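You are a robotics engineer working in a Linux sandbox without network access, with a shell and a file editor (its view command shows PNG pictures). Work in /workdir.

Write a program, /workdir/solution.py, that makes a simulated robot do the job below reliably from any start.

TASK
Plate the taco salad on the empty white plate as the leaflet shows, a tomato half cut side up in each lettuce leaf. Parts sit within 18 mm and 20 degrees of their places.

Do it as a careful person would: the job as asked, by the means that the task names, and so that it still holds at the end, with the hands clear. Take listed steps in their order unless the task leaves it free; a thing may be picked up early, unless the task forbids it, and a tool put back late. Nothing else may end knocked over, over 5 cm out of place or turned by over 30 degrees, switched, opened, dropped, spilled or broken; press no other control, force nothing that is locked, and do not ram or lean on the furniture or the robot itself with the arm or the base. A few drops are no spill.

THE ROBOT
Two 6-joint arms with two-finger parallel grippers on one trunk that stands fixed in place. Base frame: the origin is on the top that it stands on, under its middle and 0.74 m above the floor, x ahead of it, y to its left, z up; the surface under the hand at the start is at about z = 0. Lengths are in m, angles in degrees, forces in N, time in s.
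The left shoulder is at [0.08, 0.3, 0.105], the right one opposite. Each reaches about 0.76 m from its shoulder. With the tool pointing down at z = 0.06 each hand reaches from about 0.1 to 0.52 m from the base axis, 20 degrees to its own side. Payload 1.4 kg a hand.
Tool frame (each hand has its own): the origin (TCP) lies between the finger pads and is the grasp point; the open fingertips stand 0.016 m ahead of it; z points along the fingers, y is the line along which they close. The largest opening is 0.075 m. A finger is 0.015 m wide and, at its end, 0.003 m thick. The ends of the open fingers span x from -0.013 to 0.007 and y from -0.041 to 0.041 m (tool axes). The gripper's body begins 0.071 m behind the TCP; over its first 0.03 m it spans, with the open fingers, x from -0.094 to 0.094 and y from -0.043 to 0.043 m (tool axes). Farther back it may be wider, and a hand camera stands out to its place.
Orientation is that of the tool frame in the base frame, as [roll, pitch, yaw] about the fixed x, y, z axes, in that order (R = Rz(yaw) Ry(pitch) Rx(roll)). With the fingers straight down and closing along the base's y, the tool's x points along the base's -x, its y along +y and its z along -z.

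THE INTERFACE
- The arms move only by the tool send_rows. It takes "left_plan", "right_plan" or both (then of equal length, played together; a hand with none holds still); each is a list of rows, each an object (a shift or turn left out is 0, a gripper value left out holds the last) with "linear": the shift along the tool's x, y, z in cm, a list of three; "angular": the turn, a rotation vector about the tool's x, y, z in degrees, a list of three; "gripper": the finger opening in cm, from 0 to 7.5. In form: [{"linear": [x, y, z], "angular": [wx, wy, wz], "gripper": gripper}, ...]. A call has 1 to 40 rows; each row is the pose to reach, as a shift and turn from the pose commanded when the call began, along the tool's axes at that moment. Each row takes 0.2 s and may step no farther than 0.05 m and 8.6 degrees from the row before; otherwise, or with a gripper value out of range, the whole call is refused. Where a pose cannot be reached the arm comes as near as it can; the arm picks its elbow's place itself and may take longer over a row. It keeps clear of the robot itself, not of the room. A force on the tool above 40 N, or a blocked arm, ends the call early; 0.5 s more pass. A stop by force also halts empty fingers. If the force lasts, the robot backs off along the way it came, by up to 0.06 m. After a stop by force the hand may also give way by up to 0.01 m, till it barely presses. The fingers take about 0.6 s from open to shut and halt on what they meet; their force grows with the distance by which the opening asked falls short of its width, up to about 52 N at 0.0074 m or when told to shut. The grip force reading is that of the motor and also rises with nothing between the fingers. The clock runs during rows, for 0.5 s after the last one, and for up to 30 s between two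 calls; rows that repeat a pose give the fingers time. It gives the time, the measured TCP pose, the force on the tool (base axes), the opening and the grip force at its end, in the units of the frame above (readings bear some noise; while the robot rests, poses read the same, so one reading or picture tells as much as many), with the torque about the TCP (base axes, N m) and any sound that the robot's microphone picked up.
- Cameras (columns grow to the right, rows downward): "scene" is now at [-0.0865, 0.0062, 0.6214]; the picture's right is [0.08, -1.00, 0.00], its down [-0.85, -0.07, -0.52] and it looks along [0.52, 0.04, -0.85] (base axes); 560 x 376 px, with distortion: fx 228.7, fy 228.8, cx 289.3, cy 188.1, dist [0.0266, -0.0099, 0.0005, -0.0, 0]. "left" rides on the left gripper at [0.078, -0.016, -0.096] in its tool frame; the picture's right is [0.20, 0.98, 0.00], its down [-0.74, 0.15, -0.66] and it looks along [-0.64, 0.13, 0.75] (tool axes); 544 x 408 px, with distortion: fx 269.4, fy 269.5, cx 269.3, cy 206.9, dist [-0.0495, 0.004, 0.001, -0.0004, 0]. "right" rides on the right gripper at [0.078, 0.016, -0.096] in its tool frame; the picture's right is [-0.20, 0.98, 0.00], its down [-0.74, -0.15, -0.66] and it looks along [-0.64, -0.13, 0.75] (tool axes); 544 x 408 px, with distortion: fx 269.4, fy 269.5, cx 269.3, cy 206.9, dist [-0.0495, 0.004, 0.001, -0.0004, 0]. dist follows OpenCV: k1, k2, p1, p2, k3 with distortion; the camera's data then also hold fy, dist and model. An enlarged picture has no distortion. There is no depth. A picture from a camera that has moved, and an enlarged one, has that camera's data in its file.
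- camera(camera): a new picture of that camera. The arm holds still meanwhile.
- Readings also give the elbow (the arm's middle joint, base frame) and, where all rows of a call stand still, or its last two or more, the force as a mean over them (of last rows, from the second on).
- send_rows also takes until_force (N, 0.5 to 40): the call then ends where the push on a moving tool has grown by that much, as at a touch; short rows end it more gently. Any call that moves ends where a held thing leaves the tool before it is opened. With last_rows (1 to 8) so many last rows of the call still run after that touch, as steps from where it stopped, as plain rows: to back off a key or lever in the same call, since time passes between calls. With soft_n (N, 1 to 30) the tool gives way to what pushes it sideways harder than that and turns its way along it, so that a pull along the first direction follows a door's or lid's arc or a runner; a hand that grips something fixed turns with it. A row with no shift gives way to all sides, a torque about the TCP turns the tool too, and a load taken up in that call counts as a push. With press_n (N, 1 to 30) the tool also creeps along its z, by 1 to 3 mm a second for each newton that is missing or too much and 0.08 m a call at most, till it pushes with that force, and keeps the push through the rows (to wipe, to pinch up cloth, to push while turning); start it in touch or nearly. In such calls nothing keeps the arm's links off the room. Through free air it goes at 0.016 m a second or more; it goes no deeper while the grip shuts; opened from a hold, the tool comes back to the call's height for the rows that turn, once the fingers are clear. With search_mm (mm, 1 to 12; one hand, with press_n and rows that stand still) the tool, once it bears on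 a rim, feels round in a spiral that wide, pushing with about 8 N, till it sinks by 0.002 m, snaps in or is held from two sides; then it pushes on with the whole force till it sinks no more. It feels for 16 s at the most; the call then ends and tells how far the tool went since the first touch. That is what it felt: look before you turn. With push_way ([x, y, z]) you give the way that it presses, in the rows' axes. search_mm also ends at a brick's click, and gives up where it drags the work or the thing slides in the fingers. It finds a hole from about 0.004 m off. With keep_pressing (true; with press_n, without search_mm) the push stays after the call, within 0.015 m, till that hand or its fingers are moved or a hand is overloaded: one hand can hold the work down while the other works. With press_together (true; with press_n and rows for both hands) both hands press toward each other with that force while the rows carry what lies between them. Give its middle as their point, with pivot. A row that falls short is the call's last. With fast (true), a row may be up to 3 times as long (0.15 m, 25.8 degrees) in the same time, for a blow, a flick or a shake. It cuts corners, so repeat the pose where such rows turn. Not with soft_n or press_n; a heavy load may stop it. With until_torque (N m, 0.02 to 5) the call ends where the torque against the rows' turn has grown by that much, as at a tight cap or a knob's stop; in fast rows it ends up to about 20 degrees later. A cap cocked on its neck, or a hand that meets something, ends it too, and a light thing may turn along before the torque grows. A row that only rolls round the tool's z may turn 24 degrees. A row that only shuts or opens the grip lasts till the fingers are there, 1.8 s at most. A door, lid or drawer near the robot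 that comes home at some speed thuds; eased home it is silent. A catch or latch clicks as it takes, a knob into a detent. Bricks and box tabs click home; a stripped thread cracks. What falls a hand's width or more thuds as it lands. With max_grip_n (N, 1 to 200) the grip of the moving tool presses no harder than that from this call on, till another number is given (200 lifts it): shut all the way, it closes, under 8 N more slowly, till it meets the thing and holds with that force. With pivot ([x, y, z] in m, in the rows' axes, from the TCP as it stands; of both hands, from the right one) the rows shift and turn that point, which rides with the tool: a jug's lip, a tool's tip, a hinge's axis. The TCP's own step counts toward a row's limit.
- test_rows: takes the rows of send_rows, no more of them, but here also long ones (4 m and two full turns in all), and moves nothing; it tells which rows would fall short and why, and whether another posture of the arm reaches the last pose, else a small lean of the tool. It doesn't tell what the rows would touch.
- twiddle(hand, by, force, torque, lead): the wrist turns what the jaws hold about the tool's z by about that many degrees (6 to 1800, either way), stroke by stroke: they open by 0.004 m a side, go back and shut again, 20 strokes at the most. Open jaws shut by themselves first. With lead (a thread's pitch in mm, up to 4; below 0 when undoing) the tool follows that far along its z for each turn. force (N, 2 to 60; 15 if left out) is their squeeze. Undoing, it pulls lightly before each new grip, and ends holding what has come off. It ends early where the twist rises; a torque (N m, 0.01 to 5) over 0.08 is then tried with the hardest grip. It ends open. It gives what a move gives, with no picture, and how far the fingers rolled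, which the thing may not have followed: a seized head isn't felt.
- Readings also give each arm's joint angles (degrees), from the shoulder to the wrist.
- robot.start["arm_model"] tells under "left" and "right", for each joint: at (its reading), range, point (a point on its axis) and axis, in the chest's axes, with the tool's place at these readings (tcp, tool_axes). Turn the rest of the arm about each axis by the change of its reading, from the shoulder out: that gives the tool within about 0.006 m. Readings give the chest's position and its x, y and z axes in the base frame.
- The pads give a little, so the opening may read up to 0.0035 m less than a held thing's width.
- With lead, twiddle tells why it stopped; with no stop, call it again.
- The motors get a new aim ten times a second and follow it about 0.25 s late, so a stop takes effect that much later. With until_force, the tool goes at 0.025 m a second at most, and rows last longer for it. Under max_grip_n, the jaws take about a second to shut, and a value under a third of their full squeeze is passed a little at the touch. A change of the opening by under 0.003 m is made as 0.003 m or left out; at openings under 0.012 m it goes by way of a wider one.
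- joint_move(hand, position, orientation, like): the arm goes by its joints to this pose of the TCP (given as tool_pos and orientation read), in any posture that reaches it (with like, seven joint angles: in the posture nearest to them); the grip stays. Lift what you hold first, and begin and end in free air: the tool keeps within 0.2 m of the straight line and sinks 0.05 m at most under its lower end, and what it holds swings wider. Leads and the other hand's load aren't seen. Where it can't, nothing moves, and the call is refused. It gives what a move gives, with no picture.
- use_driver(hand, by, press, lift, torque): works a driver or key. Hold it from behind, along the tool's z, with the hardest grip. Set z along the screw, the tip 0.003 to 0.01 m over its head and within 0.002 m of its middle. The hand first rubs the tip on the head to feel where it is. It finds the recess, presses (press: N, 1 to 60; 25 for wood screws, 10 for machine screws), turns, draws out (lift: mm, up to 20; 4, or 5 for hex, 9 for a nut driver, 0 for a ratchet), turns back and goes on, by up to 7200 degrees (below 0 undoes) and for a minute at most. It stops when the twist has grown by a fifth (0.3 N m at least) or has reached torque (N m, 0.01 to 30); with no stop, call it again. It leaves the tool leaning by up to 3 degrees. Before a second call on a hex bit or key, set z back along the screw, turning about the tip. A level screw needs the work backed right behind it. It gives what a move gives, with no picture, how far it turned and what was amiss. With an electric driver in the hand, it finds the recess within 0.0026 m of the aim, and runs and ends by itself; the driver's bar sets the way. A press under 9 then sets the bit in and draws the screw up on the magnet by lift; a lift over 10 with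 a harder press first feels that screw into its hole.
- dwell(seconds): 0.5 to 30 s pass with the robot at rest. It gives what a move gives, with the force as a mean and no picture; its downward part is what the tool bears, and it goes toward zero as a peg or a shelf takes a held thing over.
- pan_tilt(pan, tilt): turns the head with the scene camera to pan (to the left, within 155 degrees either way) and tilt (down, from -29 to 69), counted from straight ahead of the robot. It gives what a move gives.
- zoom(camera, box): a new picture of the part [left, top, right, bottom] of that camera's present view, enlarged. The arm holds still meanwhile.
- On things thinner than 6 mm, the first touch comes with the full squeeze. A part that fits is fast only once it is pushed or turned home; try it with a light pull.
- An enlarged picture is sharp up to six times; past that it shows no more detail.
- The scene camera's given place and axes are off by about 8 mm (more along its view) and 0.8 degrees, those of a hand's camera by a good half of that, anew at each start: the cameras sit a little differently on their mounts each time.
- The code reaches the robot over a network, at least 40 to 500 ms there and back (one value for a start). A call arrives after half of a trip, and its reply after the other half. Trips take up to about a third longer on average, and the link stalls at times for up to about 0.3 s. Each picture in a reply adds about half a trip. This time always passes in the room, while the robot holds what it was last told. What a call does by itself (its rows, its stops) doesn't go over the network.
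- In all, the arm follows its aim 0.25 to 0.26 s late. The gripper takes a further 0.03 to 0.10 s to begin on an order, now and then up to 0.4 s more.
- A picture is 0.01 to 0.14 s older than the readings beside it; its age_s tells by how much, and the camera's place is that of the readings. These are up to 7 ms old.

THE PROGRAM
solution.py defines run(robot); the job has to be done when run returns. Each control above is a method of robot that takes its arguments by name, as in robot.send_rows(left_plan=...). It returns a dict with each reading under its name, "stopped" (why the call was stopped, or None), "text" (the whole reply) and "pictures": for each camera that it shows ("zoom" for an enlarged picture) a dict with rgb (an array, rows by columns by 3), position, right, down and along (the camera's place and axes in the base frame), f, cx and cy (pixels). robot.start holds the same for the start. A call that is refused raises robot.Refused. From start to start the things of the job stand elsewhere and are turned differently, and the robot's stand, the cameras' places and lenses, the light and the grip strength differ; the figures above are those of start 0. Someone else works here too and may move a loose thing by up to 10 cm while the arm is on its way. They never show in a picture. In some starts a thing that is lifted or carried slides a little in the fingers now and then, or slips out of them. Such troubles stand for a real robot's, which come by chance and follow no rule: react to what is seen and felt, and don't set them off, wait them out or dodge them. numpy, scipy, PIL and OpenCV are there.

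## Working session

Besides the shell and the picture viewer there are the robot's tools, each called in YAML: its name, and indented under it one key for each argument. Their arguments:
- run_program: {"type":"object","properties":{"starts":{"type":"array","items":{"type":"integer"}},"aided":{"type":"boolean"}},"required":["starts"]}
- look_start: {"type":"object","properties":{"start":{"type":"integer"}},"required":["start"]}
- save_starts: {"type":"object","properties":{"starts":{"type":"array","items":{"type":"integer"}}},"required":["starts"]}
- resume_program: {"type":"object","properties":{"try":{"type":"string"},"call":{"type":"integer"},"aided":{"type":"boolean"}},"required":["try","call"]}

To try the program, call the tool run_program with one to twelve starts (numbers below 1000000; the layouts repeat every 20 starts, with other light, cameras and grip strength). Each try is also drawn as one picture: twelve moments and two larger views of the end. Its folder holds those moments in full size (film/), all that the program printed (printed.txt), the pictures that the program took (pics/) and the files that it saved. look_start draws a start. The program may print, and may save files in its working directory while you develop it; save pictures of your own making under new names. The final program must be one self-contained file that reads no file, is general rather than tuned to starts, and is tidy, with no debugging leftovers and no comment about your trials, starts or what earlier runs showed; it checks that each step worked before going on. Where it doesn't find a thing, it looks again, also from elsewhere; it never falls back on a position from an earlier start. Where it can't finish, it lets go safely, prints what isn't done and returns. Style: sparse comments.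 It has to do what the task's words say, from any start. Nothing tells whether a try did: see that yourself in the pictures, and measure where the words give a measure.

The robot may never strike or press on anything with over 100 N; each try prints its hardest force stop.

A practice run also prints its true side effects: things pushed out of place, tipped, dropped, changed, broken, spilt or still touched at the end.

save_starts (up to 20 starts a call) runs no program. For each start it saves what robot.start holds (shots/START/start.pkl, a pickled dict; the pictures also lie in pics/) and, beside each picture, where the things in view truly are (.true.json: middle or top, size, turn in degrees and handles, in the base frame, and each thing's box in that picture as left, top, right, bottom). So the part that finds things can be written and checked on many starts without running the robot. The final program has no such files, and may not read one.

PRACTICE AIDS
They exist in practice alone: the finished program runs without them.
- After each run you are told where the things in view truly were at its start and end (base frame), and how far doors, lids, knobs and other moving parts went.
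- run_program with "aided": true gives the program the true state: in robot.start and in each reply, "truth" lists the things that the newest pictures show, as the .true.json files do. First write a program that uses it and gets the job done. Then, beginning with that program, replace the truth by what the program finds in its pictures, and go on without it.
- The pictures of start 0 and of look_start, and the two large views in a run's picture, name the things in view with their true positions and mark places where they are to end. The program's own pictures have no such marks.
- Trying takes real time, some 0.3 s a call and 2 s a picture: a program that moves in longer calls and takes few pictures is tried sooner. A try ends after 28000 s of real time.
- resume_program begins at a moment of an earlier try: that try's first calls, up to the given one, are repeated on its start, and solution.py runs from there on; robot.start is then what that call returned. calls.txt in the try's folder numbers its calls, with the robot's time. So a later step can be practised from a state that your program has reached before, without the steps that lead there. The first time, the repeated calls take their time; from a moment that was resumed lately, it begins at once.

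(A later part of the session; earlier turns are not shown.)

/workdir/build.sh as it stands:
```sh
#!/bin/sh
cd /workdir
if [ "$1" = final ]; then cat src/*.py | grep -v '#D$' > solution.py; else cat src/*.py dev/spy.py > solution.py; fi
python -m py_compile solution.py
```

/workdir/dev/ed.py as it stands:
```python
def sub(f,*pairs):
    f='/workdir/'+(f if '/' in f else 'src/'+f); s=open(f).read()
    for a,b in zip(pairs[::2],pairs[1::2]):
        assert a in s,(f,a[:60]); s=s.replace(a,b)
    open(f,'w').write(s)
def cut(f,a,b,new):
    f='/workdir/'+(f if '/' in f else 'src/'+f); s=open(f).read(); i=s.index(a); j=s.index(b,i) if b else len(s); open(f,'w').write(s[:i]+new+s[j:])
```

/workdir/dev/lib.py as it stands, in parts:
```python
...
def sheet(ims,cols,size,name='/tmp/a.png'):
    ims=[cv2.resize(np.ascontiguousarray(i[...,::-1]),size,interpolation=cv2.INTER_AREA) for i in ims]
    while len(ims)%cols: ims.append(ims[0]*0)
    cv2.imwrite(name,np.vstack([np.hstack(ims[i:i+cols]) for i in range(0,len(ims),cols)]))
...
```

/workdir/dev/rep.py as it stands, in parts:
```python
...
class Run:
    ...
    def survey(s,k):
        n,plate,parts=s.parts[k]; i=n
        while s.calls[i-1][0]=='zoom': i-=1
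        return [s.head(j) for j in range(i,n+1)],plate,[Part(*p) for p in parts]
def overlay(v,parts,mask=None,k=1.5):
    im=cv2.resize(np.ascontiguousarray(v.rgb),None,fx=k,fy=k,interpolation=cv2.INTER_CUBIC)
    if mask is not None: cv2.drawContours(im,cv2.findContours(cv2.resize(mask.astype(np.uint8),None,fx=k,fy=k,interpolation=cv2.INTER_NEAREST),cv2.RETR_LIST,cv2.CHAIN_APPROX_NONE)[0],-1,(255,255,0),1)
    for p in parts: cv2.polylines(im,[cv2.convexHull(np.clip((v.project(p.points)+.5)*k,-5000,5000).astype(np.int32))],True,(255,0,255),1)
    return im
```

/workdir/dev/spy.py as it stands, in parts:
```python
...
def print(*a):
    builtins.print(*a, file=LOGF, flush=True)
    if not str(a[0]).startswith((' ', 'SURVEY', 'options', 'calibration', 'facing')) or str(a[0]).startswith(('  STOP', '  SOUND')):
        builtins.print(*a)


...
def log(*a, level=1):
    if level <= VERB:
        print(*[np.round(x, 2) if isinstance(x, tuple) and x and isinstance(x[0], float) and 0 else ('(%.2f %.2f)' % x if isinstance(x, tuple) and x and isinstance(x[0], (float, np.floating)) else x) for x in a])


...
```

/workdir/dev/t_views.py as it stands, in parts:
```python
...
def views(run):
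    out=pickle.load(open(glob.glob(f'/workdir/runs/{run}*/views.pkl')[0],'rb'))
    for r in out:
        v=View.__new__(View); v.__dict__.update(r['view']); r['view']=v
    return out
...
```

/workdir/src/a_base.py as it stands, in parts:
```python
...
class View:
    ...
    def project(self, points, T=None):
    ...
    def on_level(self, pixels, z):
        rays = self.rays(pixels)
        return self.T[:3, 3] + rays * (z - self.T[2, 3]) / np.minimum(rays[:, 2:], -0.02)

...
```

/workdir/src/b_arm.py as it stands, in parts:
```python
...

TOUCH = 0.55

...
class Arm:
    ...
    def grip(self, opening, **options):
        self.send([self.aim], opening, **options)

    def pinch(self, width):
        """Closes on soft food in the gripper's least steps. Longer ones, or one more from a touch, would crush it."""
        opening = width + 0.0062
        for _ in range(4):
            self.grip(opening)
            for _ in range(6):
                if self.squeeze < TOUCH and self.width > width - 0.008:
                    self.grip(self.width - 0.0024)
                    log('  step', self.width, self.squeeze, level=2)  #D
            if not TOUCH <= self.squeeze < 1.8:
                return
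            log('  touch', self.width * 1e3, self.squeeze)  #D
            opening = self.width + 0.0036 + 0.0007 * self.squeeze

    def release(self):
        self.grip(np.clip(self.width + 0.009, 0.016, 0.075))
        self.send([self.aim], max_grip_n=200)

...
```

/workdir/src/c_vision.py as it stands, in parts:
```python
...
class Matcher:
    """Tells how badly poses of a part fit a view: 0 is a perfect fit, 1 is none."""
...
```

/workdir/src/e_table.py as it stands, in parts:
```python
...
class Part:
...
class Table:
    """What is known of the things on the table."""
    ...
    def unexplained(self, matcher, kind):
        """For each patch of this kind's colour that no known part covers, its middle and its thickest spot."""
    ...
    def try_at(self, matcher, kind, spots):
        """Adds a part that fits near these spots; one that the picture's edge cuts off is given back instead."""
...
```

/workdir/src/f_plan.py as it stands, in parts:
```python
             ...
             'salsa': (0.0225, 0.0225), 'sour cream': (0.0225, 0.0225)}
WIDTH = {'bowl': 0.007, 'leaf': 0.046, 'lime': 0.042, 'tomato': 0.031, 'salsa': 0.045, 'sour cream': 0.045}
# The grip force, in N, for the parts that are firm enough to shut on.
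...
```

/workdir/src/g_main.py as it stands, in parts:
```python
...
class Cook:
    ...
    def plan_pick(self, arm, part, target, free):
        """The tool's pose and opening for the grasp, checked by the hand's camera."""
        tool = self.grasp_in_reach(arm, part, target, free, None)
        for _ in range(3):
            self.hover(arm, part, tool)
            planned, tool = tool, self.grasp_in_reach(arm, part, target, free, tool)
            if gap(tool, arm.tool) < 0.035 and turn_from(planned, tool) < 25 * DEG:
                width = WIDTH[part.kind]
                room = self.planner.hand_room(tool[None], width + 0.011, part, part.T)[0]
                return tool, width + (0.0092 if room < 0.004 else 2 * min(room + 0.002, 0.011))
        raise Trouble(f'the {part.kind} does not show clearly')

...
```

```bash
cd /workdir/dev; cat > /tmp/e.py <<'E'
import sys; sys.path.insert(0,'/workdir/dev')
from ed import *
cut('b_arm.py','    def pinch(self, width):','    def release',
'''    def pinch(self, width):
        """Closes on soft food by the gripper's least step, begun just off it: a step from a touch would crush it."""
        clear = width + 0.0012
        for steps in (2, 1, 1, 1, 1, 1):
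            self.grip(clear + 0.003 * steps)
            for _ in range(steps + 1):
                if self.squeeze < TOUCH:
                    self.grip(self.width - 0.0024)
            if self.squeeze > 1.25:
                return
            log('  touch', self.width * 1e3, self.squeeze)  #D
            clear = self.width + 0.001 + 0.0006 * self.squeeze

''')
sub('b_arm.py','TOUCH = 0.55','TOUCH = 0.45')
sub('f_plan.py',"'tomato': 0.031,","'tomato': 0.0304,")
sub('g_main.py','(0.0092 if room','(0.0102 if room')
E
python /tmp/e.py; cd ..; ./build.sh
```

```text
(no output)
```

run_program:
  starts: [44,46,51,53,54,55,56,57,58,59]
  aided: true

```text
start 44: the program ran to its end; ended at 756 s after 500 calls; force stops 0; side effects: none; picture: runs/070_start44/film.png
truly, at the start (base frame, m): serving plate middle [0.36, 0.1, 0.012], turned -90.0 degrees; filled tortilla bowl middle [0.395, 0.419, 0.034], turned 136.0 degrees; salsa pot middle [0.185, 0.329, 0.015], turned 0.0 degrees; sour cream pot middle [0.266, 0.408, 0.022], turned -33.0 degrees; lettuce leaf middle [0.208, -0.109, 0.014], turned 105.0 degrees; vine tomato half middle [0.384, -0.261, 0.015], turned -121.0 degrees; lettuce leaf middle [0.323, -0.158, 0.018], turned -102.0 degrees; vine tomato half middle [0.291, -0.319, 0.01], turned 32.0 degrees; lettuce leaf middle [0.476, -0.203, 0.018], turned 79.0 degrees; vine tomato half middle [0.473, -0.295, 0.015], turned 159.0 degrees; lime wedge middle [0.311, -0.255, 0.019], turned -90.0 degrees; lime wedge middle [0.256, -0.255, 0.019], turned -84.0 degrees; prep board middle [0.377, 0.362, 0.004], turned -89.0 degrees; prep board middle [0.35, -0.195, 0.004], turned -90.0 degrees; plating leaflet middle [0.625, 0.1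, 0.133], turned -90.0 degrees; checked tea towel middle [0.367, 0.635, 0.024], its own corners [[0.404, 0.584, 0.001], [0.246, 0.652, 0.001], [0.293, 0.568, 0.001], [0.553, 0.699, 0.001]], 17% lying open
truly, at the end (base frame, m): serving plate middle [0.36, 0.1, 0.012], turned -90.0 degrees; filled tortilla bowl middle [0.363, 0.095, 0.033], turned -95.0 degrees; salsa pot middle [0.276, 0.137, 0.021], turned 161.0 degrees; sour cream pot middle [0.277, 0.061, 0.021], turned 99.0 degrees; lettuce leaf middle [0.395, 0.187, 0.017], turned 156.0 degrees; vine tomato half middle [0.394, 0.013, 0.017], turned -88.0 degrees; lettuce leaf middle [0.396, 0.015, 0.017], turned -159.0 degrees; vine tomato half middle [0.396, 0.188, 0.017], turned -159.0 degrees; lettuce leaf middle [0.456, 0.098, 0.017], turned -95.0 degrees; vine tomato half middle [0.458, 0.097, 0.017], turned -115.0 degrees; lime wedge middle [0.32, 0.016, 0.018], turned 155.0 degrees; lime wedge middle [0.325, 0.187, 0.018], turned 24.0 degrees; checked tea towel middle [0.367, 0.635, 0.024], its own corners [[0.404, 0.584, 0.001], [0.246, 0.652, 0.001], [0.293, 0.568, 0.001], [0.553, 0.699, 0.001]], 17% lying open
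  STOP 97 stopped in row 3 (right hand): the held thing left the tool; the commanded pose is now the measured one
  STOP 124 stopped in row 1 (right hand): the held thing left the tool; the commanded pose is now the measured one
  STOP 158 stopped in row 1 (left hand): the held thing left the tool; the commanded pose is now the measured one
The taco salad is plated.
FINAL tries {} cpu 47
SCORE bow6/-5 lea5/-5 lea3/-2 lea2/-1 tom8 tom4 tom3 sou2 sal1 lim6/-1 lim2/0

start 46: the program ran to its end; ended at 981 s after 585 calls; force stops 0; side effects: none; picture: runs/070_start46/film.png
truly, at the start (base frame, m): serving plate middle [0.36, 0.15, 0.012], turned -90.0 degrees; filled tortilla bowl middle [0.431, 0.492, 0.034], turned 15.0 degrees; salsa pot middle [0.187, 0.357, 0.015], turned -104.0 degrees; sour cream pot middle [0.165, 0.431, 0.015], turned -22.0 degrees; lettuce leaf middle [0.225, -0.055, 0.018], turned 177.0 degrees; vine tomato half middle [0.358, -0.248, 0.015], turned 103.0 degrees; lettuce leaf middle [0.27, -0.129, 0.018], turned -17.0 degrees; vine tomato half middle [0.477, -0.241, 0.015], turned 153.0 degrees; lettuce leaf middle [0.438, -0.052, 0.018], turned -150.0 degrees; vine tomato half middle [0.459, -0.169, 0.015], turned -116.0 degrees; lime wedge middle [0.311, -0.205, 0.019], turned -90.0 degrees; lime wedge middle [0.256, -0.205, 0.019], turned -84.0 degrees; prep board middle [0.372, 0.444, 0.004], turned -86.0 degrees; prep board middle [0.35, -0.145, 0.004], turned -90.0 degrees; plating leaflet middle [0.623, 0.144, 0.133], turned -90.0 degrees; checked tea towel middle [0.367, 0.685, 0.024], its own corners [[0.404, 0.634, 0.001], [0.246, 0.702, 0.001], [0.293, 0.618, 0.001], [0.553, 0.749, 0.001]],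 17% lying open
truly, at the end (base frame, m): serving plate middle [0.36, 0.15, 0.012], turned -90.0 degrees; filled tortilla bowl middle [0.361, 0.146, 0.033], turned -90.0 degrees; salsa pot middle [0.273, 0.183, 0.021], turned 140.0 degrees; sour cream pot middle [0.277, 0.107, 0.021], turned 109.0 degrees; lettuce leaf middle [0.454, 0.158, 0.017], turned 96.0 degrees; vine tomato half middle [0.386, 0.242, 0.017], turned -27.0 degrees; lettuce leaf middle [0.391, 0.239, 0.017], turned -20.0 degrees; vine tomato half middle [0.454, 0.161, 0.017], turned 101.0 degrees; lettuce leaf middle [0.404, 0.067, 0.017], turned -151.0 degrees; vine tomato half middle [0.406, 0.065, 0.017], turned -88.0 degrees; lime wedge middle [0.328, 0.063, 0.018], turned 159.0 degrees; lime wedge middle [0.32, 0.234, 0.018], turned 26.0 degrees; checked tea towel middle [0.367, 0.685, 0.024], its own corners [[0.404, 0.634, 0.001], [0.246, 0.702, 0.001], [0.293, 0.618, 0.001], [0.553, 0.749, 0.001]], 17% lying open
  STOP 72 stopped in row 9 (left hand): the held thing left the tool; the commanded pose is now the measured one
The taco salad is plated.
FINAL tries {('leaf', 68): 2.0, ('tomato', 68): 1.4} cpu 65
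SCORE bow4/0 lea9/6 lea6/2 lea10/7 tom11 tom11 tom12 sou6 sal6 lim2/1 lim8/4

start 51: the program ran to its end; ended at 623 s after 439 calls; force stops 0; side effects: none; picture: runs/070_start51/film.png
truly, at the start (base frame, m): serving plate middle [0.297, 0.003, 0.012], turned 91.0 degrees; filled tortilla bowl middle [0.344, 0.375, 0.034], turned -28.0 degrees; salsa pot middle [0.199, 0.296, 0.015], turned 155.0 degrees; sour cream pot middle [0.26, 0.244, 0.022], turned 76.0 degrees; lettuce leaf middle [0.164, -0.198, 0.011], turned -23.0 degrees; vine tomato half middle [0.386, -0.374, 0.015], turned 148.0 degrees; lettuce leaf middle [0.265, -0.237, 0.018], turned -85.0 degrees; vine tomato half middle [0.487, -0.26, 0.011], turned -80.0 degrees; lettuce leaf middle [0.471, -0.4, 0.018], turned 81.0 degrees; vine tomato half middle [0.403, -0.258, 0.015], turned -93.0 degrees; lime wedge middle [0.311, -0.355, 0.019], turned -90.0 degrees; lime wedge middle [0.256, -0.355, 0.019], turned -84.0 degrees; prep board middle [0.355, 0.28, 0.004], turned -99.0 degrees; prep board middle [0.35, -0.295, 0.004], turned -90.0 degrees; checked tea towel middle [0.367, 0.535, 0.024], its own corners [[0.404, 0.484, 0.001], [0.246, 0.552, 0.001], [0.293, 0.468, 0.001], [0.553, 0.599, 0.001]], 17% lying open; plating leaflet middle [0.622, 0.005, 0.133], turned -90.0 degrees
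truly, at the end (base frame, m): serving plate middle [0.297, 0.003, 0.012], turned 91.0 degrees; filled tortilla bowl middle [0.296, 0.006, 0.033], turned -88.0 degrees; salsa pot middle [0.209, 0.035, 0.021], turned -67.0 degrees; sour cream pot middle [0.213, -0.038, 0.021], turned -164.0 degrees; lettuce leaf middle [0.393, 0.002, 0.017], turned 89.0 degrees; vine tomato half middle [0.396, -0.001, 0.017], turned 134.0 degrees; lettuce leaf middle [0.334, -0.08, 0.017], turned -159.0 degrees; vine tomato half middle [0.33, 0.091, 0.017], turned -10.0 degrees; lettuce leaf middle [0.33, 0.094, 0.017], turned 157.0 degrees; vine tomato half middle [0.335, -0.081, 0.017], turned 159.0 degrees; lime wedge middle [0.263, -0.082, 0.018], turned 158.0 degrees; lime wedge middle [0.262, 0.086, 0.018], turned 24.0 degrees; checked tea towel middle [0.367, 0.535, 0.024], its own corners [[0.404, 0.484, 0.001], [0.246, 0.552, 0.001], [0.293, 0.468, 0.001], [0.553, 0.599, 0.001]], 17% lying open
  STOP 61 stopped in row 1 (left hand): the held thing left the tool; the commanded pose is now the measured one
The taco salad is plated.
FINAL tries {} cpu 49
SCORE bow3/2 lea5/-1 lea7/-1 lea3/-1 tom9 tom4 tom4 sou4 sal7 lim3/-1 lim5/3

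start 53: the program ran to its end; ended at 1124 s after 598 calls; force stops 0; side effects: none; picture: runs/070_start53/film.png
truly, at the start (base frame, m): serving plate middle [0.286, 0.154, 0.012], turned -92.0 degrees; filled tortilla bowl middle [0.443, 0.448, 0.033], turned -85.0 degrees; salsa pot middle [0.198, 0.358, 0.022], turned 83.0 degrees; sour cream pot middle [0.262, 0.369, 0.022], turned -84.0 degrees; lettuce leaf middle [0.174, -0.079, 0.018], turned 151.0 degrees; vine tomato half middle [0.414, -0.194, 0.015], turned 105.0 degrees; lettuce leaf middle [0.3, -0.09, 0.018], turned -91.0 degrees; vine tomato half middle [0.404, -0.252, 0.015], turned 6.0 degrees; lettuce leaf middle [0.33, -0.266, 0.016], turned 106.0 degrees; vine tomato half middle [0.315, -0.175, 0.015], turned -90.0 degrees; lime wedge middle [0.261, -0.205, 0.019], turned -90.0 degrees; lime wedge middle [0.206, -0.205, 0.019], turned -84.0 degrees; prep board middle [0.305, 0.418, 0.004], turned -90.0 degrees; prep board middle [0.3, -0.145, 0.004], turned -90.0 degrees; plating leaflet middle [0.565, 0.116, 0.133], turned -93.0 degrees; checked tea towel middle [0.317, 0.685, 0.024], its own corners [[0.354, 0.634, 0.001], [0.196, 0.702, 0.001], [0.243, 0.618, 0.001], [0.503, 0.749, 0.001]], 17% lying open
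truly, at the end (base frame, m): serving plate middle [0.286, 0.154, 0.012], turned -92.0 degrees; filled tortilla bowl middle [0.29, 0.151, 0.033], turned -91.0 degrees; salsa pot middle [0.199, 0.189, 0.021], turned -31.0 degrees; sour cream pot middle [0.204, 0.113, 0.021], turned 131.0 degrees; lettuce leaf middle [0.319, 0.244, 0.017], turned 158.0 degrees; vine tomato half middle [0.38, 0.157, 0.017], turned 54.0 degrees; lettuce leaf middle [0.322, 0.068, 0.017], turned -160.0 degrees; vine tomato half middle [0.315, 0.245, 0.017], turned 94.0 degrees; lettuce leaf middle [0.382, 0.159, 0.017], turned -86.0 degrees; vine tomato half middle [0.319, 0.067, 0.017], turned 99.0 degrees; lime wedge middle [0.251, 0.071, 0.018], turned 156.0 degrees; lime wedge middle [0.245, 0.24, 0.018], turned 27.0 degrees; checked tea towel middle [0.317, 0.685, 0.024], its own corners [[0.354, 0.634, 0.001], [0.196, 0.702, 0.001], [0.243, 0.618, 0.001], [0.503, 0.749, 0.001]], 17% lying open; prep board middle [0.305, 0.418, 0.004], turned -90.0 degrees
  STOP 213 stopped in row 1 (right hand): the held thing left the tool; the commanded pose is now the measured one
the fingers missed the tomato; looking again
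the fingers missed the tomato; looking again
the fingers missed the lime; looking again
The taco salad is plated.
FINAL tries {('leaf', 68): 2.0, ('tomato', 0): 3.0, ('lime', -115): 2.2} cpu 59
SCORE bow5/-1 lea7/4 lea6/0 lea3/-2 tom4 tom8 tom3 sou4 sal4 lim4/2 lim3/1

start 54: the program ran to its end; ended at 942 s after 698 calls; force stops 0; side effects: none; picture: runs/070_start54/film.png
truly, at the start (base frame, m): serving plate middle [0.39, 0.113, 0.012], turned -138.0 degrees; filled tortilla bowl middle [0.66, 0.354, 0.034], turned -158.0 degrees; salsa pot middle [0.406, 0.377, 0.015], turned 48.0 degrees; sour cream pot middle [0.537, 0.289, 0.022], turned -126.0 degrees; lettuce leaf middle [0.169, 0.037, 0.018], turned 164.0 degrees; vine tomato half middle [0.044, -0.144, 0.01], turned -50.0 degrees; lettuce leaf middle [0.194, -0.087, 0.018], turned 135.0 degrees; vine tomato half middle [0.201, -0.277, 0.01], turned -179.0 degrees; lettuce leaf middle [0.296, -0.136, 0.018], turned -23.0 degrees; vine tomato half middle [0.17, -0.134, 0.015], turned -135.0 degrees; lime wedge middle [0.11, -0.117, 0.019], turned -135.0 degrees; lime wedge middle [0.072, -0.078, 0.019], turned -129.0 degrees; prep board middle [0.606, 0.291, 0.004], turned -142.0 degrees; prep board middle [0.18, -0.103, 0.004], turned -135.0 degrees; plating leaflet middle [0.584, -0.093, 0.133], turned -135.0 degrees; checked tea towel middle [0.78, 0.472, 0.024], its own corners [[0.769, 0.411, 0.001], [0.706, 0.57, 0.001], [0.679, 0.478, 0.001], [0.956, 0.386, 0.001]], 17% lying open
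truly, at the end (base frame, m): serving plate middle [0.39, 0.113, 0.012], turned -138.0 degrees; filled tortilla bowl middle [0.619, 0.309, 0.034], turned -79.0 degrees; salsa pot middle [0.358, 0.198, 0.021], turned -105.0 degrees; sour cream pot middle [0.307, 0.147, 0.021], turned 128.0 degrees; lettuce leaf middle [0.353, 0.029, 0.017], turned 156.0 degrees; vine tomato half middle [0.457, 0.043, 0.017], turned 12.0 degrees; lettuce leaf middle [0.479, 0.144, 0.017], turned 103.0 degrees; vine tomato half middle [0.482, 0.138, 0.017], turned -91.0 degrees; lettuce leaf middle [0.454, 0.04, 0.017], turned 51.0 degrees; vine tomato half middle [0.354, 0.031, 0.017], turned -10.0 degrees; lime wedge middle [0.309, 0.08, 0.018], turned 107.0 degrees; lime wedge middle [0.426, 0.198, 0.018], turned -21.0 degrees
  STOP 68 stopped in row 8 (left hand): the held thing left the tool; the commanded pose is now the measured one
the bowl slipped; looking again
no grasp on the bowl is in reach; looking again
the bowl is not where it was; looking again
the bowl is not where it was; looking again
the bowl is not where it was; looking again
the fingers missed the bowl; looking again
  STOP 273 stopped in row 1 (left hand): the held thing left the tool; the commanded pose is now the measured one
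no grasp on the tomato is in reach; looking again
the fingers missed the sour cream; looking again
Not done: bowl
FINAL tries {('bowl', None): 5.0, ('tomato', 0): 1.4, ('sour cream', -156): 2.0} cpu 67
SCORE bow301/56 lea9/6 lea7/-10 lea1/-1 tom6 tom13 tom2 sou2 sal1 lim5/-1 lim5/-3

start 55: the program ran to its end; ended at 768 s after 434 calls; force stops 0; side effects: none; picture: runs/070_start55/film.png
truly, at the start (base frame, m): serving plate middle [0.36, 0.1, 0.012], turned -90.0 degrees; filled tortilla bowl middle [0.411, 0.341, 0.034], turned -104.0 degrees; salsa pot middle [0.282, 0.414, 0.022], turned 158.0 degrees; lettuce leaf middle [0.204, -0.128, 0.014], turned 42.0 degrees; vine tomato half middle [0.445, -0.225, 0.015], turned -90.0 degrees; lettuce leaf middle [0.311, -0.106, 0.018], turned -51.0 degrees; vine tomato half middle [0.431, -0.317, 0.011], turned 173.0 degrees; lettuce leaf middle [0.463, -0.149, 0.018], turned -28.0 degrees; vine tomato half middle [0.365, -0.225, 0.015], turned -90.0 degrees; lime wedge middle [0.311, -0.255, 0.019], turned -90.0 degrees; lime wedge middle [0.256, -0.255, 0.019], turned -84.0 degrees; prep board middle [0.35, 0.375, 0.004], turned -90.0 degrees; prep board middle [0.35, -0.195, 0.004], turned -90.0 degrees; plating leaflet middle [0.625, 0.1, 0.133], turned -90.0 degrees; checked tea towel middle [0.367, 0.635, 0.024], its own corners [[0.404, 0.584, 0.001], [0.246, 0.652, 0.001], [0.293, 0.568, 0.001], [0.553, 0.699, 0.001]], 17% lying open
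truly, at the end (base frame, m): serving plate middle [0.36, 0.1, 0.012], turned -90.0 degrees; filled tortilla bowl middle [0.359, 0.099, 0.033], turned -89.0 degrees; salsa pot middle [0.269, 0.139, 0.021], turned 82.0 degrees; sour cream pot middle [0.277, 0.063, 0.021], turned 177.0 degrees; lettuce leaf middle [0.454, 0.097, 0.017], turned 98.0 degrees; vine tomato half middle [0.457, 0.097, 0.017], turned -73.0 degrees; lettuce leaf middle [0.399, 0.18, 0.017], turned -25.0 degrees; vine tomato half middle [0.403, 0.179, 0.017], turned -48.0 degrees; lettuce leaf middle [0.393, 0.012, 0.017], turned 22.0 degrees; vine tomato half middle [0.389, 0.009, 0.017], turned -69.0 degrees; lime wedge middle [0.329, 0.186, 0.018], turned 24.0 degrees; lime wedge middle [0.32, 0.019, 0.018], turned 154.0 degrees; checked tea towel middle [0.367, 0.635, 0.024], its own corners [[0.404, 0.584, 0.001], [0.246, 0.652, 0.001], [0.293, 0.568, 0.001], [0.553, 0.699, 0.001]], 17% lying open; prep board middle [0.35, 0.375, 0.004], turned -90.0 degrees
  STOP 89 stopped in row 1 (left hand): the held thing left the tool; the commanded pose is now the measured one
the tomato does not show clearly; looking again
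the salsa is not where it was; looking again
The taco salad is plated.
FINAL tries {('tomato', 0): 1.4, ('salsa', 156): 1.4} cpu 45
SCORE bow1/1 lea4/8 lea7/-3 lea4/0 tom7 tom10 tom8 sou0 sal8 lim8/-1 lim2/-1

start 56: the program ran to its end; ended at 784 s after 552 calls; force stops 0; side effects: none; picture: runs/070_start56/film.png
truly, at the start (base frame, m): serving plate middle [0.338, 0.003, 0.012], turned -88.0 degrees; filled tortilla bowl middle [0.459, 0.319, 0.034], turned 67.0 degrees; salsa pot middle [0.169, 0.222, 0.015], turned -171.0 degrees; sour cream pot middle [0.207, 0.32, 0.019], turned 19.0 degrees; lettuce leaf middle [0.274, -0.236, 0.018], turned -90.0 degrees; vine tomato half middle [0.274, -0.415, 0.01], turned -171.0 degrees; lettuce leaf middle [0.356, -0.242, 0.018], turned -95.0 degrees; vine tomato half middle [0.366, -0.394, 0.015], turned 15.0 degrees; lettuce leaf middle [0.478, -0.339, 0.018], turned -86.0 degrees; vine tomato half middle [0.458, -0.194, 0.015], turned -156.0 degrees; lime wedge middle [0.309, -0.354, 0.019], turned -94.0 degrees; lime wedge middle [0.175, -0.247, 0.012], turned -87.0 degrees; prep board middle [0.35, 0.275, 0.004], turned -90.0 degrees; prep board middle [0.352, -0.296, 0.004], turned -94.0 degrees; checked tea towel middle [0.367, 0.535, 0.024], its own corners [[0.404, 0.484, 0.001], [0.246, 0.552, 0.001], [0.293, 0.468, 0.001], [0.553, 0.599, 0.001]], 17% lying open; plating leaflet middle [0.627, -0.067, 0.133], turned -88.0 degrees
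truly, at the end (base frame, m): serving plate middle [0.338, 0.003, 0.012], turned -88.0 degrees; filled tortilla bowl middle [0.341, 0.005, 0.033], turned -90.0 degrees; salsa pot middle [0.253, 0.041, 0.021], turned -100.0 degrees; sour cream pot middle [0.254, -0.035, 0.021], turned -49.0 degrees; lettuce leaf middle [0.431, 0.005, 0.017], turned -89.0 degrees; vine tomato half middle [0.376, 0.089, 0.017], turned -28.0 degrees; lettuce leaf middle [0.369, -0.083, 0.017], turned -159.0 degrees; vine tomato half middle [0.432, 0.005, 0.017], turned 23.0 degrees; lettuce leaf middle [0.375, 0.09, 0.017], turned -22.0 degrees; vine tomato half middle [0.368, -0.084, 0.017], turned 87.0 degrees; lime wedge middle [0.303, 0.086, 0.018], turned 24.0 degrees; lime wedge middle [0.298, -0.079, 0.018], turned 158.0 degrees; checked tea towel middle [0.367, 0.535, 0.024], its own corners [[0.404, 0.484, 0.001], [0.246, 0.552, 0.001], [0.293, 0.468, 0.001], [0.553, 0.599, 0.001]], 17% lying open
no grasp on the bowl is in reach; looking again
no grasp on the bowl is in reach; looking again
no grasp on the bowl is in reach; looking again
no grasp on the bowl is in reach; looking again
no grasp on the bowl is in reach; looking again
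no grasp on the bowl is in reach; looking again
no grasp on the bowl is in reach; looking again
no grasp on the bowl is in reach; looking again
The taco salad is plated.
FINAL tries {('bowl', None): 4.4} cpu 59
SCORE bow4/0 lea3/1 lea4/0 lea3/-1 tom4 tom4 tom5 sou1 sal2 lim3/-1 lim2/3

start 57: the program ran to its end; ended at 758 s after 505 calls; force stops 0; side effects: none; picture: runs/070_start57/film.png
truly, at the start (base frame, m): serving plate middle [0.351, 0.103, 0.012], turned -89.0 degrees; filled tortilla bowl middle [0.416, 0.478, 0.033], turned -74.0 degrees; salsa pot middle [0.166, 0.307, 0.015], turned 120.0 degrees; sour cream pot middle [0.246, 0.312, 0.022], turned 126.0 degrees; lettuce leaf middle [0.244, -0.091, 0.018], turned 4.0 degrees; vine tomato half middle [0.357, -0.294, 0.015], turned 80.0 degrees; lettuce leaf middle [0.35, -0.14, 0.018], turned -91.0 degrees; vine tomato half middle [0.476, -0.266, 0.015], turned -135.0 degrees; lettuce leaf middle [0.447, -0.14, 0.018], turned 175.0 degrees; vine tomato half middle [0.417, -0.268, 0.015], turned -71.0 degrees; lime wedge middle [0.311, -0.255, 0.019], turned -90.0 degrees; lime wedge middle [0.256, -0.255, 0.019], turned -84.0 degrees; prep board middle [0.35, 0.375, 0.004], turned -90.0 degrees; prep board middle [0.35, -0.195, 0.004], turned -90.0 degrees; plating leaflet middle [0.614, 0.097, 0.133], turned -90.0 degrees; checked tea towel middle [0.367, 0.635, 0.024], its own corners [[0.404, 0.584, 0.001], [0.246, 0.652, 0.001], [0.293, 0.568, 0.001], [0.553, 0.699, 0.001]], 17% lying open
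truly, at the end (base frame, m): serving plate middle [0.351, 0.103, 0.012], turned -89.0 degrees; filled tortilla bowl middle [0.352, 0.1, 0.033], turned -93.0 degrees; salsa pot middle [0.263, 0.14, 0.021], turned -50.0 degrees; sour cream pot middle [0.268, 0.066, 0.021], turned 26.0 degrees; lettuce leaf middle [0.391, 0.191, 0.017], turned -23.0 degrees; vine tomato half middle [0.394, 0.19, 0.017], turned 118.0 degrees; lettuce leaf middle [0.443, 0.097, 0.017], turned 87.0 degrees; vine tomato half middle [0.444, 0.093, 0.017], turned -175.0 degrees; lettuce leaf middle [0.382, 0.016, 0.017], turned -163.0 degrees; vine tomato half middle [0.373, 0.015, 0.017], turned -50.0 degrees; lime wedge middle [0.308, 0.182, 0.018], turned 20.0 degrees; lime wedge middle [0.308, 0.023, 0.018], turned 150.0 degrees; checked tea towel middle [0.367, 0.635, 0.024], its own corners [[0.404, 0.584, 0.001], [0.246, 0.652, 0.001], [0.293, 0.568, 0.001], [0.553, 0.699, 0.001]], 17% lying open; prep board middle [0.35, 0.375, 0.004], turned -90.0 degrees
  STOP 114 stopped in row 1 (right hand): the held thing left the tool; the commanded pose is now the measured one
  STOP 145 stopped in row 1 (left hand): the held thing left the tool; the commanded pose is now the measured one
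the tomato is not where it was; looking again
The taco salad is plated.
FINAL tries {('leaf', -68): 1.4, ('tomato', 0): 1.4} cpu 50
SCORE bow3/-3 lea6/-3 lea7/-1 lea4/-5 tom10 tom9 tom13 sou0 sal5 lim6/-5 lim5/-5

start 58: the program ran to its end; ended at 747 s after 446 calls; force stops 0; side effects: none; picture: runs/070_start58/film.png
truly, at the start (base frame, m): serving plate middle [0.315, 0.097, 0.012], turned -87.0 degrees; filled tortilla bowl middle [0.363, 0.476, 0.034], turned 88.0 degrees; sour cream pot middle [0.28, 0.325, 0.022], turned 93.0 degrees; lettuce leaf middle [0.21, -0.119, 0.016], turned 5.0 degrees; vine tomato half middle [0.474, -0.252, 0.015], turned -10.0 degrees; lettuce leaf middle [0.35, -0.14, 0.018], turned -91.0 degrees; vine tomato half middle [0.426, -0.257, 0.015], turned -81.0 degrees; lettuce leaf middle [0.458, -0.119, 0.018], turned -134.0 degrees; vine tomato half middle [0.365, -0.225, 0.015], turned -90.0 degrees; lime wedge middle [0.311, -0.255, 0.019], turned -90.0 degrees; lime wedge middle [0.256, -0.255, 0.019], turned -84.0 degrees; prep board middle [0.352, 0.402, 0.004], turned -94.0 degrees; prep board middle [0.35, -0.195, 0.004], turned -90.0 degrees; plating leaflet middle [0.629, 0.113, 0.133], turned -90.0 degrees; checked tea towel middle [0.367, 0.635, 0.024], its own corners [[0.404, 0.584, 0.001], [0.246, 0.652, 0.001], [0.293, 0.568, 0.001], [0.553, 0.699, 0.001]], 17% lying open
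truly, at the end (base frame, m): serving plate middle [0.315, 0.097, 0.012], turned -87.0 degrees; filled tortilla bowl middle [0.318, 0.095, 0.033], turned -94.0 degrees; salsa pot middle [0.232, 0.139, 0.021], turned 123.0 degrees; sour cream pot middle [0.233, 0.061, 0.021], turned -82.0 degrees; lettuce leaf middle [0.407, 0.09, 0.017], turned 94.0 degrees; vine tomato half middle [0.352, 0.185, 0.017], turned 157.0 degrees; lettuce leaf middle [0.351, 0.009, 0.017], turned -159.0 degrees; vine tomato half middle [0.409, 0.093, 0.017], turned -167.0 degrees; lettuce leaf middle [0.353, 0.183, 0.017], turned -20.0 degrees; vine tomato half middle [0.352, 0.011, 0.017], turned 116.0 degrees; lime wedge middle [0.275, 0.182, 0.018], turned 25.0 degrees; lime wedge middle [0.272, 0.017, 0.018], turned 149.0 degrees; checked tea towel middle [0.367, 0.635, 0.024], its own corners [[0.404, 0.584, 0.001], [0.246, 0.652, 0.001], [0.293, 0.568, 0.001], [0.553, 0.699, 0.001]], 17% lying open; prep board middle [0.352, 0.402, 0.004], turned -94.0 degrees
The taco salad is plated.
FINAL tries {} cpu 43
SCORE bow4/-4 lea7/4 lea4/2 lea4/-1 tom5 tom5 tom3 sou2 sal5 lim3/0 lim5/-6

start 59: the program ran to its end; ended at 660 s after 427 calls; force stops 0; side effects: none; picture: runs/070_start59/film.png
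truly, at the start (base frame, m): serving plate middle [0.272, 0.004, 0.012], turned -88.0 degrees; filled tortilla bowl middle [0.371, 0.349, 0.034], turned 101.0 degrees; salsa pot middle [0.246, 0.296, 0.022], turned 62.0 degrees; sour cream pot middle [0.236, 0.214, 0.022], turned -49.0 degrees; lettuce leaf middle [0.2, -0.284, 0.018], turned 23.0 degrees; vine tomato half middle [0.375, -0.334, 0.015], turned 5.0 degrees; lettuce leaf middle [0.302, -0.243, 0.018], turned -91.0 degrees; vine tomato half middle [0.4, -0.387, 0.015], turned 173.0 degrees; lettuce leaf middle [0.385, -0.244, 0.018], turned -96.0 degrees; vine tomato half middle [0.312, -0.397, 0.015], turned -84.0 degrees; lime wedge middle [0.263, -0.358, 0.019], turned -90.0 degrees; lime wedge middle [0.208, -0.358, 0.019], turned -84.0 degrees; prep board middle [0.296, 0.282, 0.004], turned -93.0 degrees; prep board middle [0.302, -0.298, 0.004], turned -90.0 degrees; checked tea towel middle [0.317, 0.535, 0.024], its own corners [[0.354, 0.484, 0.001], [0.196, 0.552, 0.001], [0.243, 0.468, 0.001], [0.503, 0.599, 0.001]], 17% lying open; plating leaflet middle [0.548, -0.007, 0.133], turned -89.0 degrees
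truly, at the end (base frame, m): serving plate middle [0.272, 0.004, 0.012], turned -88.0 degrees; filled tortilla bowl middle [0.272, 0.006, 0.033], turned -93.0 degrees; salsa pot middle [0.188, 0.042, 0.021], turned -131.0 degrees; sour cream pot middle [0.184, -0.028, 0.021], turned 167.0 degrees; lettuce leaf middle [0.309, 0.093, 0.017], turned 158.0 degrees; vine tomato half middle [0.302, -0.085, 0.017], turned -156.0 degrees; lettuce leaf middle [0.305, -0.083, 0.017], turned -161.0 degrees; vine tomato half middle [0.366, 0.005, 0.017], turned 137.0 degrees; lettuce leaf middle [0.366, 0.005, 0.017], turned -91.0 degrees; vine tomato half middle [0.312, 0.095, 0.017], turned -16.0 degrees; lime wedge middle [0.235, 0.088, 0.018], turned 23.0 degrees; lime wedge middle [0.225, -0.076, 0.018], turned 156.0 degrees; checked tea towel middle [0.317, 0.535, 0.024], its own corners [[0.354, 0.484, 0.001], [0.196, 0.552, 0.001], [0.243, 0.468, 0.001], [0.503, 0.599, 0.001]], 17% lying open; prep board middle [0.296, 0.282, 0.004], turned -93.0 degrees
The taco salad is plated.
FINAL tries {} cpu 41
SCORE bow2/-3 lea3/-1 lea5/0 lea3/-3 tom3 tom9 tom6 sou7 sal1 lim2/-2 lim9/1
```

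```bash
cd /workdir/runs; head -48 070_start54/log.txt | cut -c1-220; echo ======; head -52 070_start56/log.txt | cut -c1-200
```

```text
calibration [-1.1 -0.2  9.4 -1.  -2.4 -0.7] [(array([ 0.7,  0.4, -0.1,  1. ,  2.6,  0.5]), array([-7.8, -2.9,  1.2])), (array([ 0.2,  0.1,  0.6,  0. ,  0. , -1.3]), array([-1. ,  2.3,  2.3]))] 7.231995057890785
facing -46.645718173633696 -46.4 plate [387.7 112.3   0. ]
SURVEY 56 11  worst leaf 0.87 
options [(6.4, None, 'l', False), (11.4, None, 'l', True)]
  hover bowl True (0.51 1.00) shift [-8.8  4.6  3.3] z 6.3 tilt 0 | err [ 0.1 -1.1 -0.7] yaw -1 ttilt 0 z 0.034
  narrowed 0.0074 2.2
  canted 0.0074 2.6
  canted 0.0076 3.7
  shut True 0.0076 3.7 tilt 26 opening 29 elbow 66
  STOP 68 stopped in row 8 (left hand): the held thing left the tool; the commanded pose is now the measured one
  SHORT []
the bowl slipped; looking again
  lost sour cream [542.5 285.   18.5] (3.26 0.88)
SURVEY 89 10 ['sour cream'] worst bowl 1.1 
options [(6.7, None, 'l', False), (10.3, None, 'l', True)]
  hover bowl True (0.96 0.62) shift [-26.2  26.1 -51.2] z 4.2 tilt 7 | err [-24.1 -11.4 -29.1] yaw 7 ttilt 0 z 0.064
no grasp on the bowl is in reach; looking again
SURVEY 110 10 ['sour cream'] worst bowl 0.71 
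options [(7.8, None, 'l', True), (1001.8, None, 'l', False)]
  hover bowl None (1.00 0.93) shift [0. 0. 0.] z 4.6 tilt 19 | err [  7.3 -21.4 -23.6] yaw 6 ttilt 0 z 0.064
the bowl is not where it was; looking again
SURVEY 131 10 ['sour cream'] worst bowl 0.71 
options [(8.0, None, 'l', True), (1001.8, None, 'l', False)]
  hover bowl None (1.19 0.97) shift [0. 0. 0.] z 4.1 tilt 19 | err [  8.1 -21.2 -24.1] yaw 6 ttilt 0 z 0.064
the bowl is not where it was; looking again
SURVEY 152 10 ['sour cream'] worst bowl 0.71 
options [(8.4, None, 'l', True), (1001.8, None, 'l', False)]
  hover bowl False (1.37 1.00) shift [0. 0. 0.] z 3.5 tilt 19 | err [  8.7 -20.8 -24.7] yaw 6 ttilt 0 z 0.064
the bowl is not where it was; looking again
SURVEY 173 10 ['sour cream'] worst bowl 0.71 
options [(5.6, None, 'l', False), (1002.2, None, 'r', False)]
  hover bowl True (0.75 0.98) shift [-35.4   2.5   1.1] z 5.7 tilt 0 | err [  2.7  12.4 -31.3] yaw 3 ttilt 0 z 0.064
  hover bowl True (0.91 0.98) shift [ 2.2 -0.5 -0.6] z 5.2 tilt 0 | err [ 40.2   9.3 -31.8] yaw 5 ttilt 0 z 0.064
  hover bowl True (0.71 0.98) shift [  4.3 -11.3   0.7] z 5.9 tilt 0 | err [ 42.4  -1.5 -31.1] yaw -6 ttilt 0 z 0.064
  miss [-0.3  3.5  6.8] [18.2  7.4 17.6] then [19.   6.2 17.2]
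  shut False 0.0294 0.3 tilt 28 opening 29 elbow 30
the fingers missed the bowl; looking again
  lost bowl [590.  292.8  32.9] (2.01 1.00)
SURVEY 208 10 ['bowl'] worst leaf 0.65 
options []
SURVEY 262 10 ['bowl'] worst leaf 0.6 
options [(1.5, -68, 'l', False), (1.5, -68, 'r', False)]
  hover leaf True (0.67 1.00) shift [-0.6 -7.3  5.7] z 8.7 tilt 0 | err [-4.2 -2.6  1.2] yaw -2 ttilt 0 z 0.018
  STOP 273 stopped in row 1 (left hand): the held thing left the tool; the commanded pose is now the measured one
  SHORT []
  shut True 0.0444 2.4 tilt 0 opening 68 elbow 114
  in hand 0.35 [-0.3 -0.8 -0.1] [ 1.4 -1.1 -1. ] 0.0444 2.3 | err [-2.5  2.3 -1.1] yaw -0 ttilt 0 z 0.055
  rim [52, 52] 51 [-1.5 -2.7  0.3]
======
calibration [-1.  -1.2 11.1  2.5 -2.9 -0.4] [(array([ 0.6,  0.2, -0.2, -0.5,  1.9,  0. ]), array([-6.8, -2.9,  3.4])), (array([ 0.4, -0.4,  0.5, -1.2,  0.6,  0.5]), array([  6.7,   5.7, -10.1]))] 8.66
facing 0.6249012916860243 2.6 plate [343.   6.   0.]
SURVEY 45 11  worst lime 0.57 
options [(7.0, None, 'l', False), (9.7, None, 'l', True)]
  hover bowl True (0.43 0.97) shift [3.8 0.2 1.9] z 4.8 tilt 0 | err [ 8.7  4.7 -2.2] yaw 1 ttilt 0 z 0.034
no grasp on the bowl is in reach; looking again
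SURVEY 56 11  worst bowl 0.4 
options [(7.0, None, 'l', False), (9.7, None, 'l', True)]
  hover bowl True (0.45 0.97) shift [4.1 0.7 1.8] z 4.7 tilt 0 | err [ 8.6  5.1 -2.3] yaw 1 ttilt 0 z 0.034
no grasp on the bowl is in reach; looking again
SURVEY 67 11  worst bowl 0.41 
options [(7.0, None, 'l', False), (9.7, None, 'l', True)]
  hover bowl True (0.46 0.97) shift [4.3 0.6 2.1] z 5.0 tilt 0 | err [ 8.8  5.  -2. ] yaw 1 ttilt 0 z 0.034
no grasp on the bowl is in reach; looking again
SURVEY 78 11  worst bowl 0.4 
options [(7.0, None, 'l', False), (9.7, None, 'l', True)]
  hover bowl True (0.44 0.98) shift [3.9 0.9 1.8] z 4.7 tilt 0 | err [ 8.5  5.3 -2.3] yaw 1 ttilt 0 z 0.034
no grasp on the bowl is in reach; looking again
SURVEY 89 11  worst bowl 0.4 
options [(7.0, None, 'l', False), (9.7, None, 'l', True)]
  hover bowl True (0.45 0.97) shift [4.1 0.5 1.8] z 4.7 tilt 0 | err [ 8.6  4.9 -2.3] yaw 1 ttilt 0 z 0.034
no grasp on the bowl is in reach; looking again
SURVEY 100 11  worst bowl 0.4 
options [(7.0, None, 'l', False), (9.7, None, 'l', True)]
  hover bowl True (0.45 0.97) shift [4.2 0.7 2. ] z 4.9 tilt 0 | err [ 8.7  5.1 -2.1] yaw 1 ttilt 0 z 0.034
no grasp on the bowl is in reach; looking again
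SURVEY 111 11  worst tomato 0.46 
options [(7.0, None, 'l', False), (9.7, None, 'l', True)]
  hover bowl True (0.44 0.97) shift [4.3 1.  1.6] z 4.7 tilt 0 | err [ 8.7  5.3 -2.3] yaw 1 ttilt 0 z 0.034
no grasp on the bowl is in reach; looking again
SURVEY 122 11  worst bowl 0.4 
options [(7.0, None, 'l', False), (9.7, None, 'l', True)]
  hover bowl True (0.46 0.97) shift [4.1 0.5 1.8] z 4.7 tilt 0 | err [ 8.6  4.9 -2.3] yaw 1 ttilt 0 z 0.034
no grasp on the bowl is in reach; looking again
SURVEY 133 11  worst bowl 0.4 
options [(9.7, None, 'l', True), (1002.7, None, 'l', False)]
  hover bowl True (0.39 1.00) shift [ 4.4 -0.9  1.6] z 4.6 tilt 0 | err [ 8.9  3.5 -2.4] yaw 1 ttilt 0 z 0.034
  narrowed 0.0067 2.2
  canted 0.0067 2.3
  canted 0.007 3.4
  shut True 0.007 3.4 tilt 26 opening 29 elbow 126
  in hand 0.56 [0.  0.7 0.1] [-1.   0.4  1. ] 0.007 3.5 | err [0.4 0.7 1.2] yaw -1 ttilt 2 z 0.077
  rim [61, 61] 62 [ 5.1 -1.2  0.1]
  set down 1.5 tilt 27 lean 0 off [ 0.  0. -0.] elbow 73
  rim [33, 33] 34 [-1.5 -0.8 -0.2]
  put (0.47 1.00) [-0.8 -0.1  1.9] yaw 1 tilt 0 | err [ 3.6 -2.4  1.9] yaw 1 ttilt 0 z 0.027
SURVEY 164 11  worst bowl 0.57 
options [(4.1, None, 'l', False), (5.4, None, 'r', False)]
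  hover bowl True (0.48 0.99) shift [-0.7 -4.6 -2.2] z 0.5 tilt 0 | err [ 5.2 -4.4  0.5] yaw 0 ttilt 0 z 0.027
  narrowed 0.0064 2.0
  canted 0.0067 3.6
  canted 0.0069 3.1
```

```bash
cd /workdir/dev; cat > /tmp/t1.py <<'E'
import sys; sys.path.insert(0,'/workdir/dev')
from rep import *
import lib
lib.VERB=2
r=Run('070_start54')
k=[i for i,p in enumerate(r.parts) if p[0]==208][0]
vs,plate,ps=r.survey(k)
t=Table(None); t.plate=plate; t.leaflet=r.leaflet; t.facing=r.facing; t.parts=ps
ims=[]
for v in vs[1:]:
    px=v.project(np.array([.619,.309,.034]))
    if (px>0).all() and (px<v.size).all():
        c=v.on_level([v.size/2],0.02)[0]
        m=Matcher(v,c)
        for sp in t.unexplained(m,'bowl'): print(sp*1e3); t.try_at(m,'bowl',sp)
        ims.append(overlay(v,t.parts,m.masks['green'],1.5))
V=views('070_start54')
ims+=[overlay(x['view'],[Part('bowl',x['T'])],None,1.5) for x in V[1:3]]
sheet(ims[:6],3,(600,400))
E
python /tmp/t1.py
```

```text
(no output)
```

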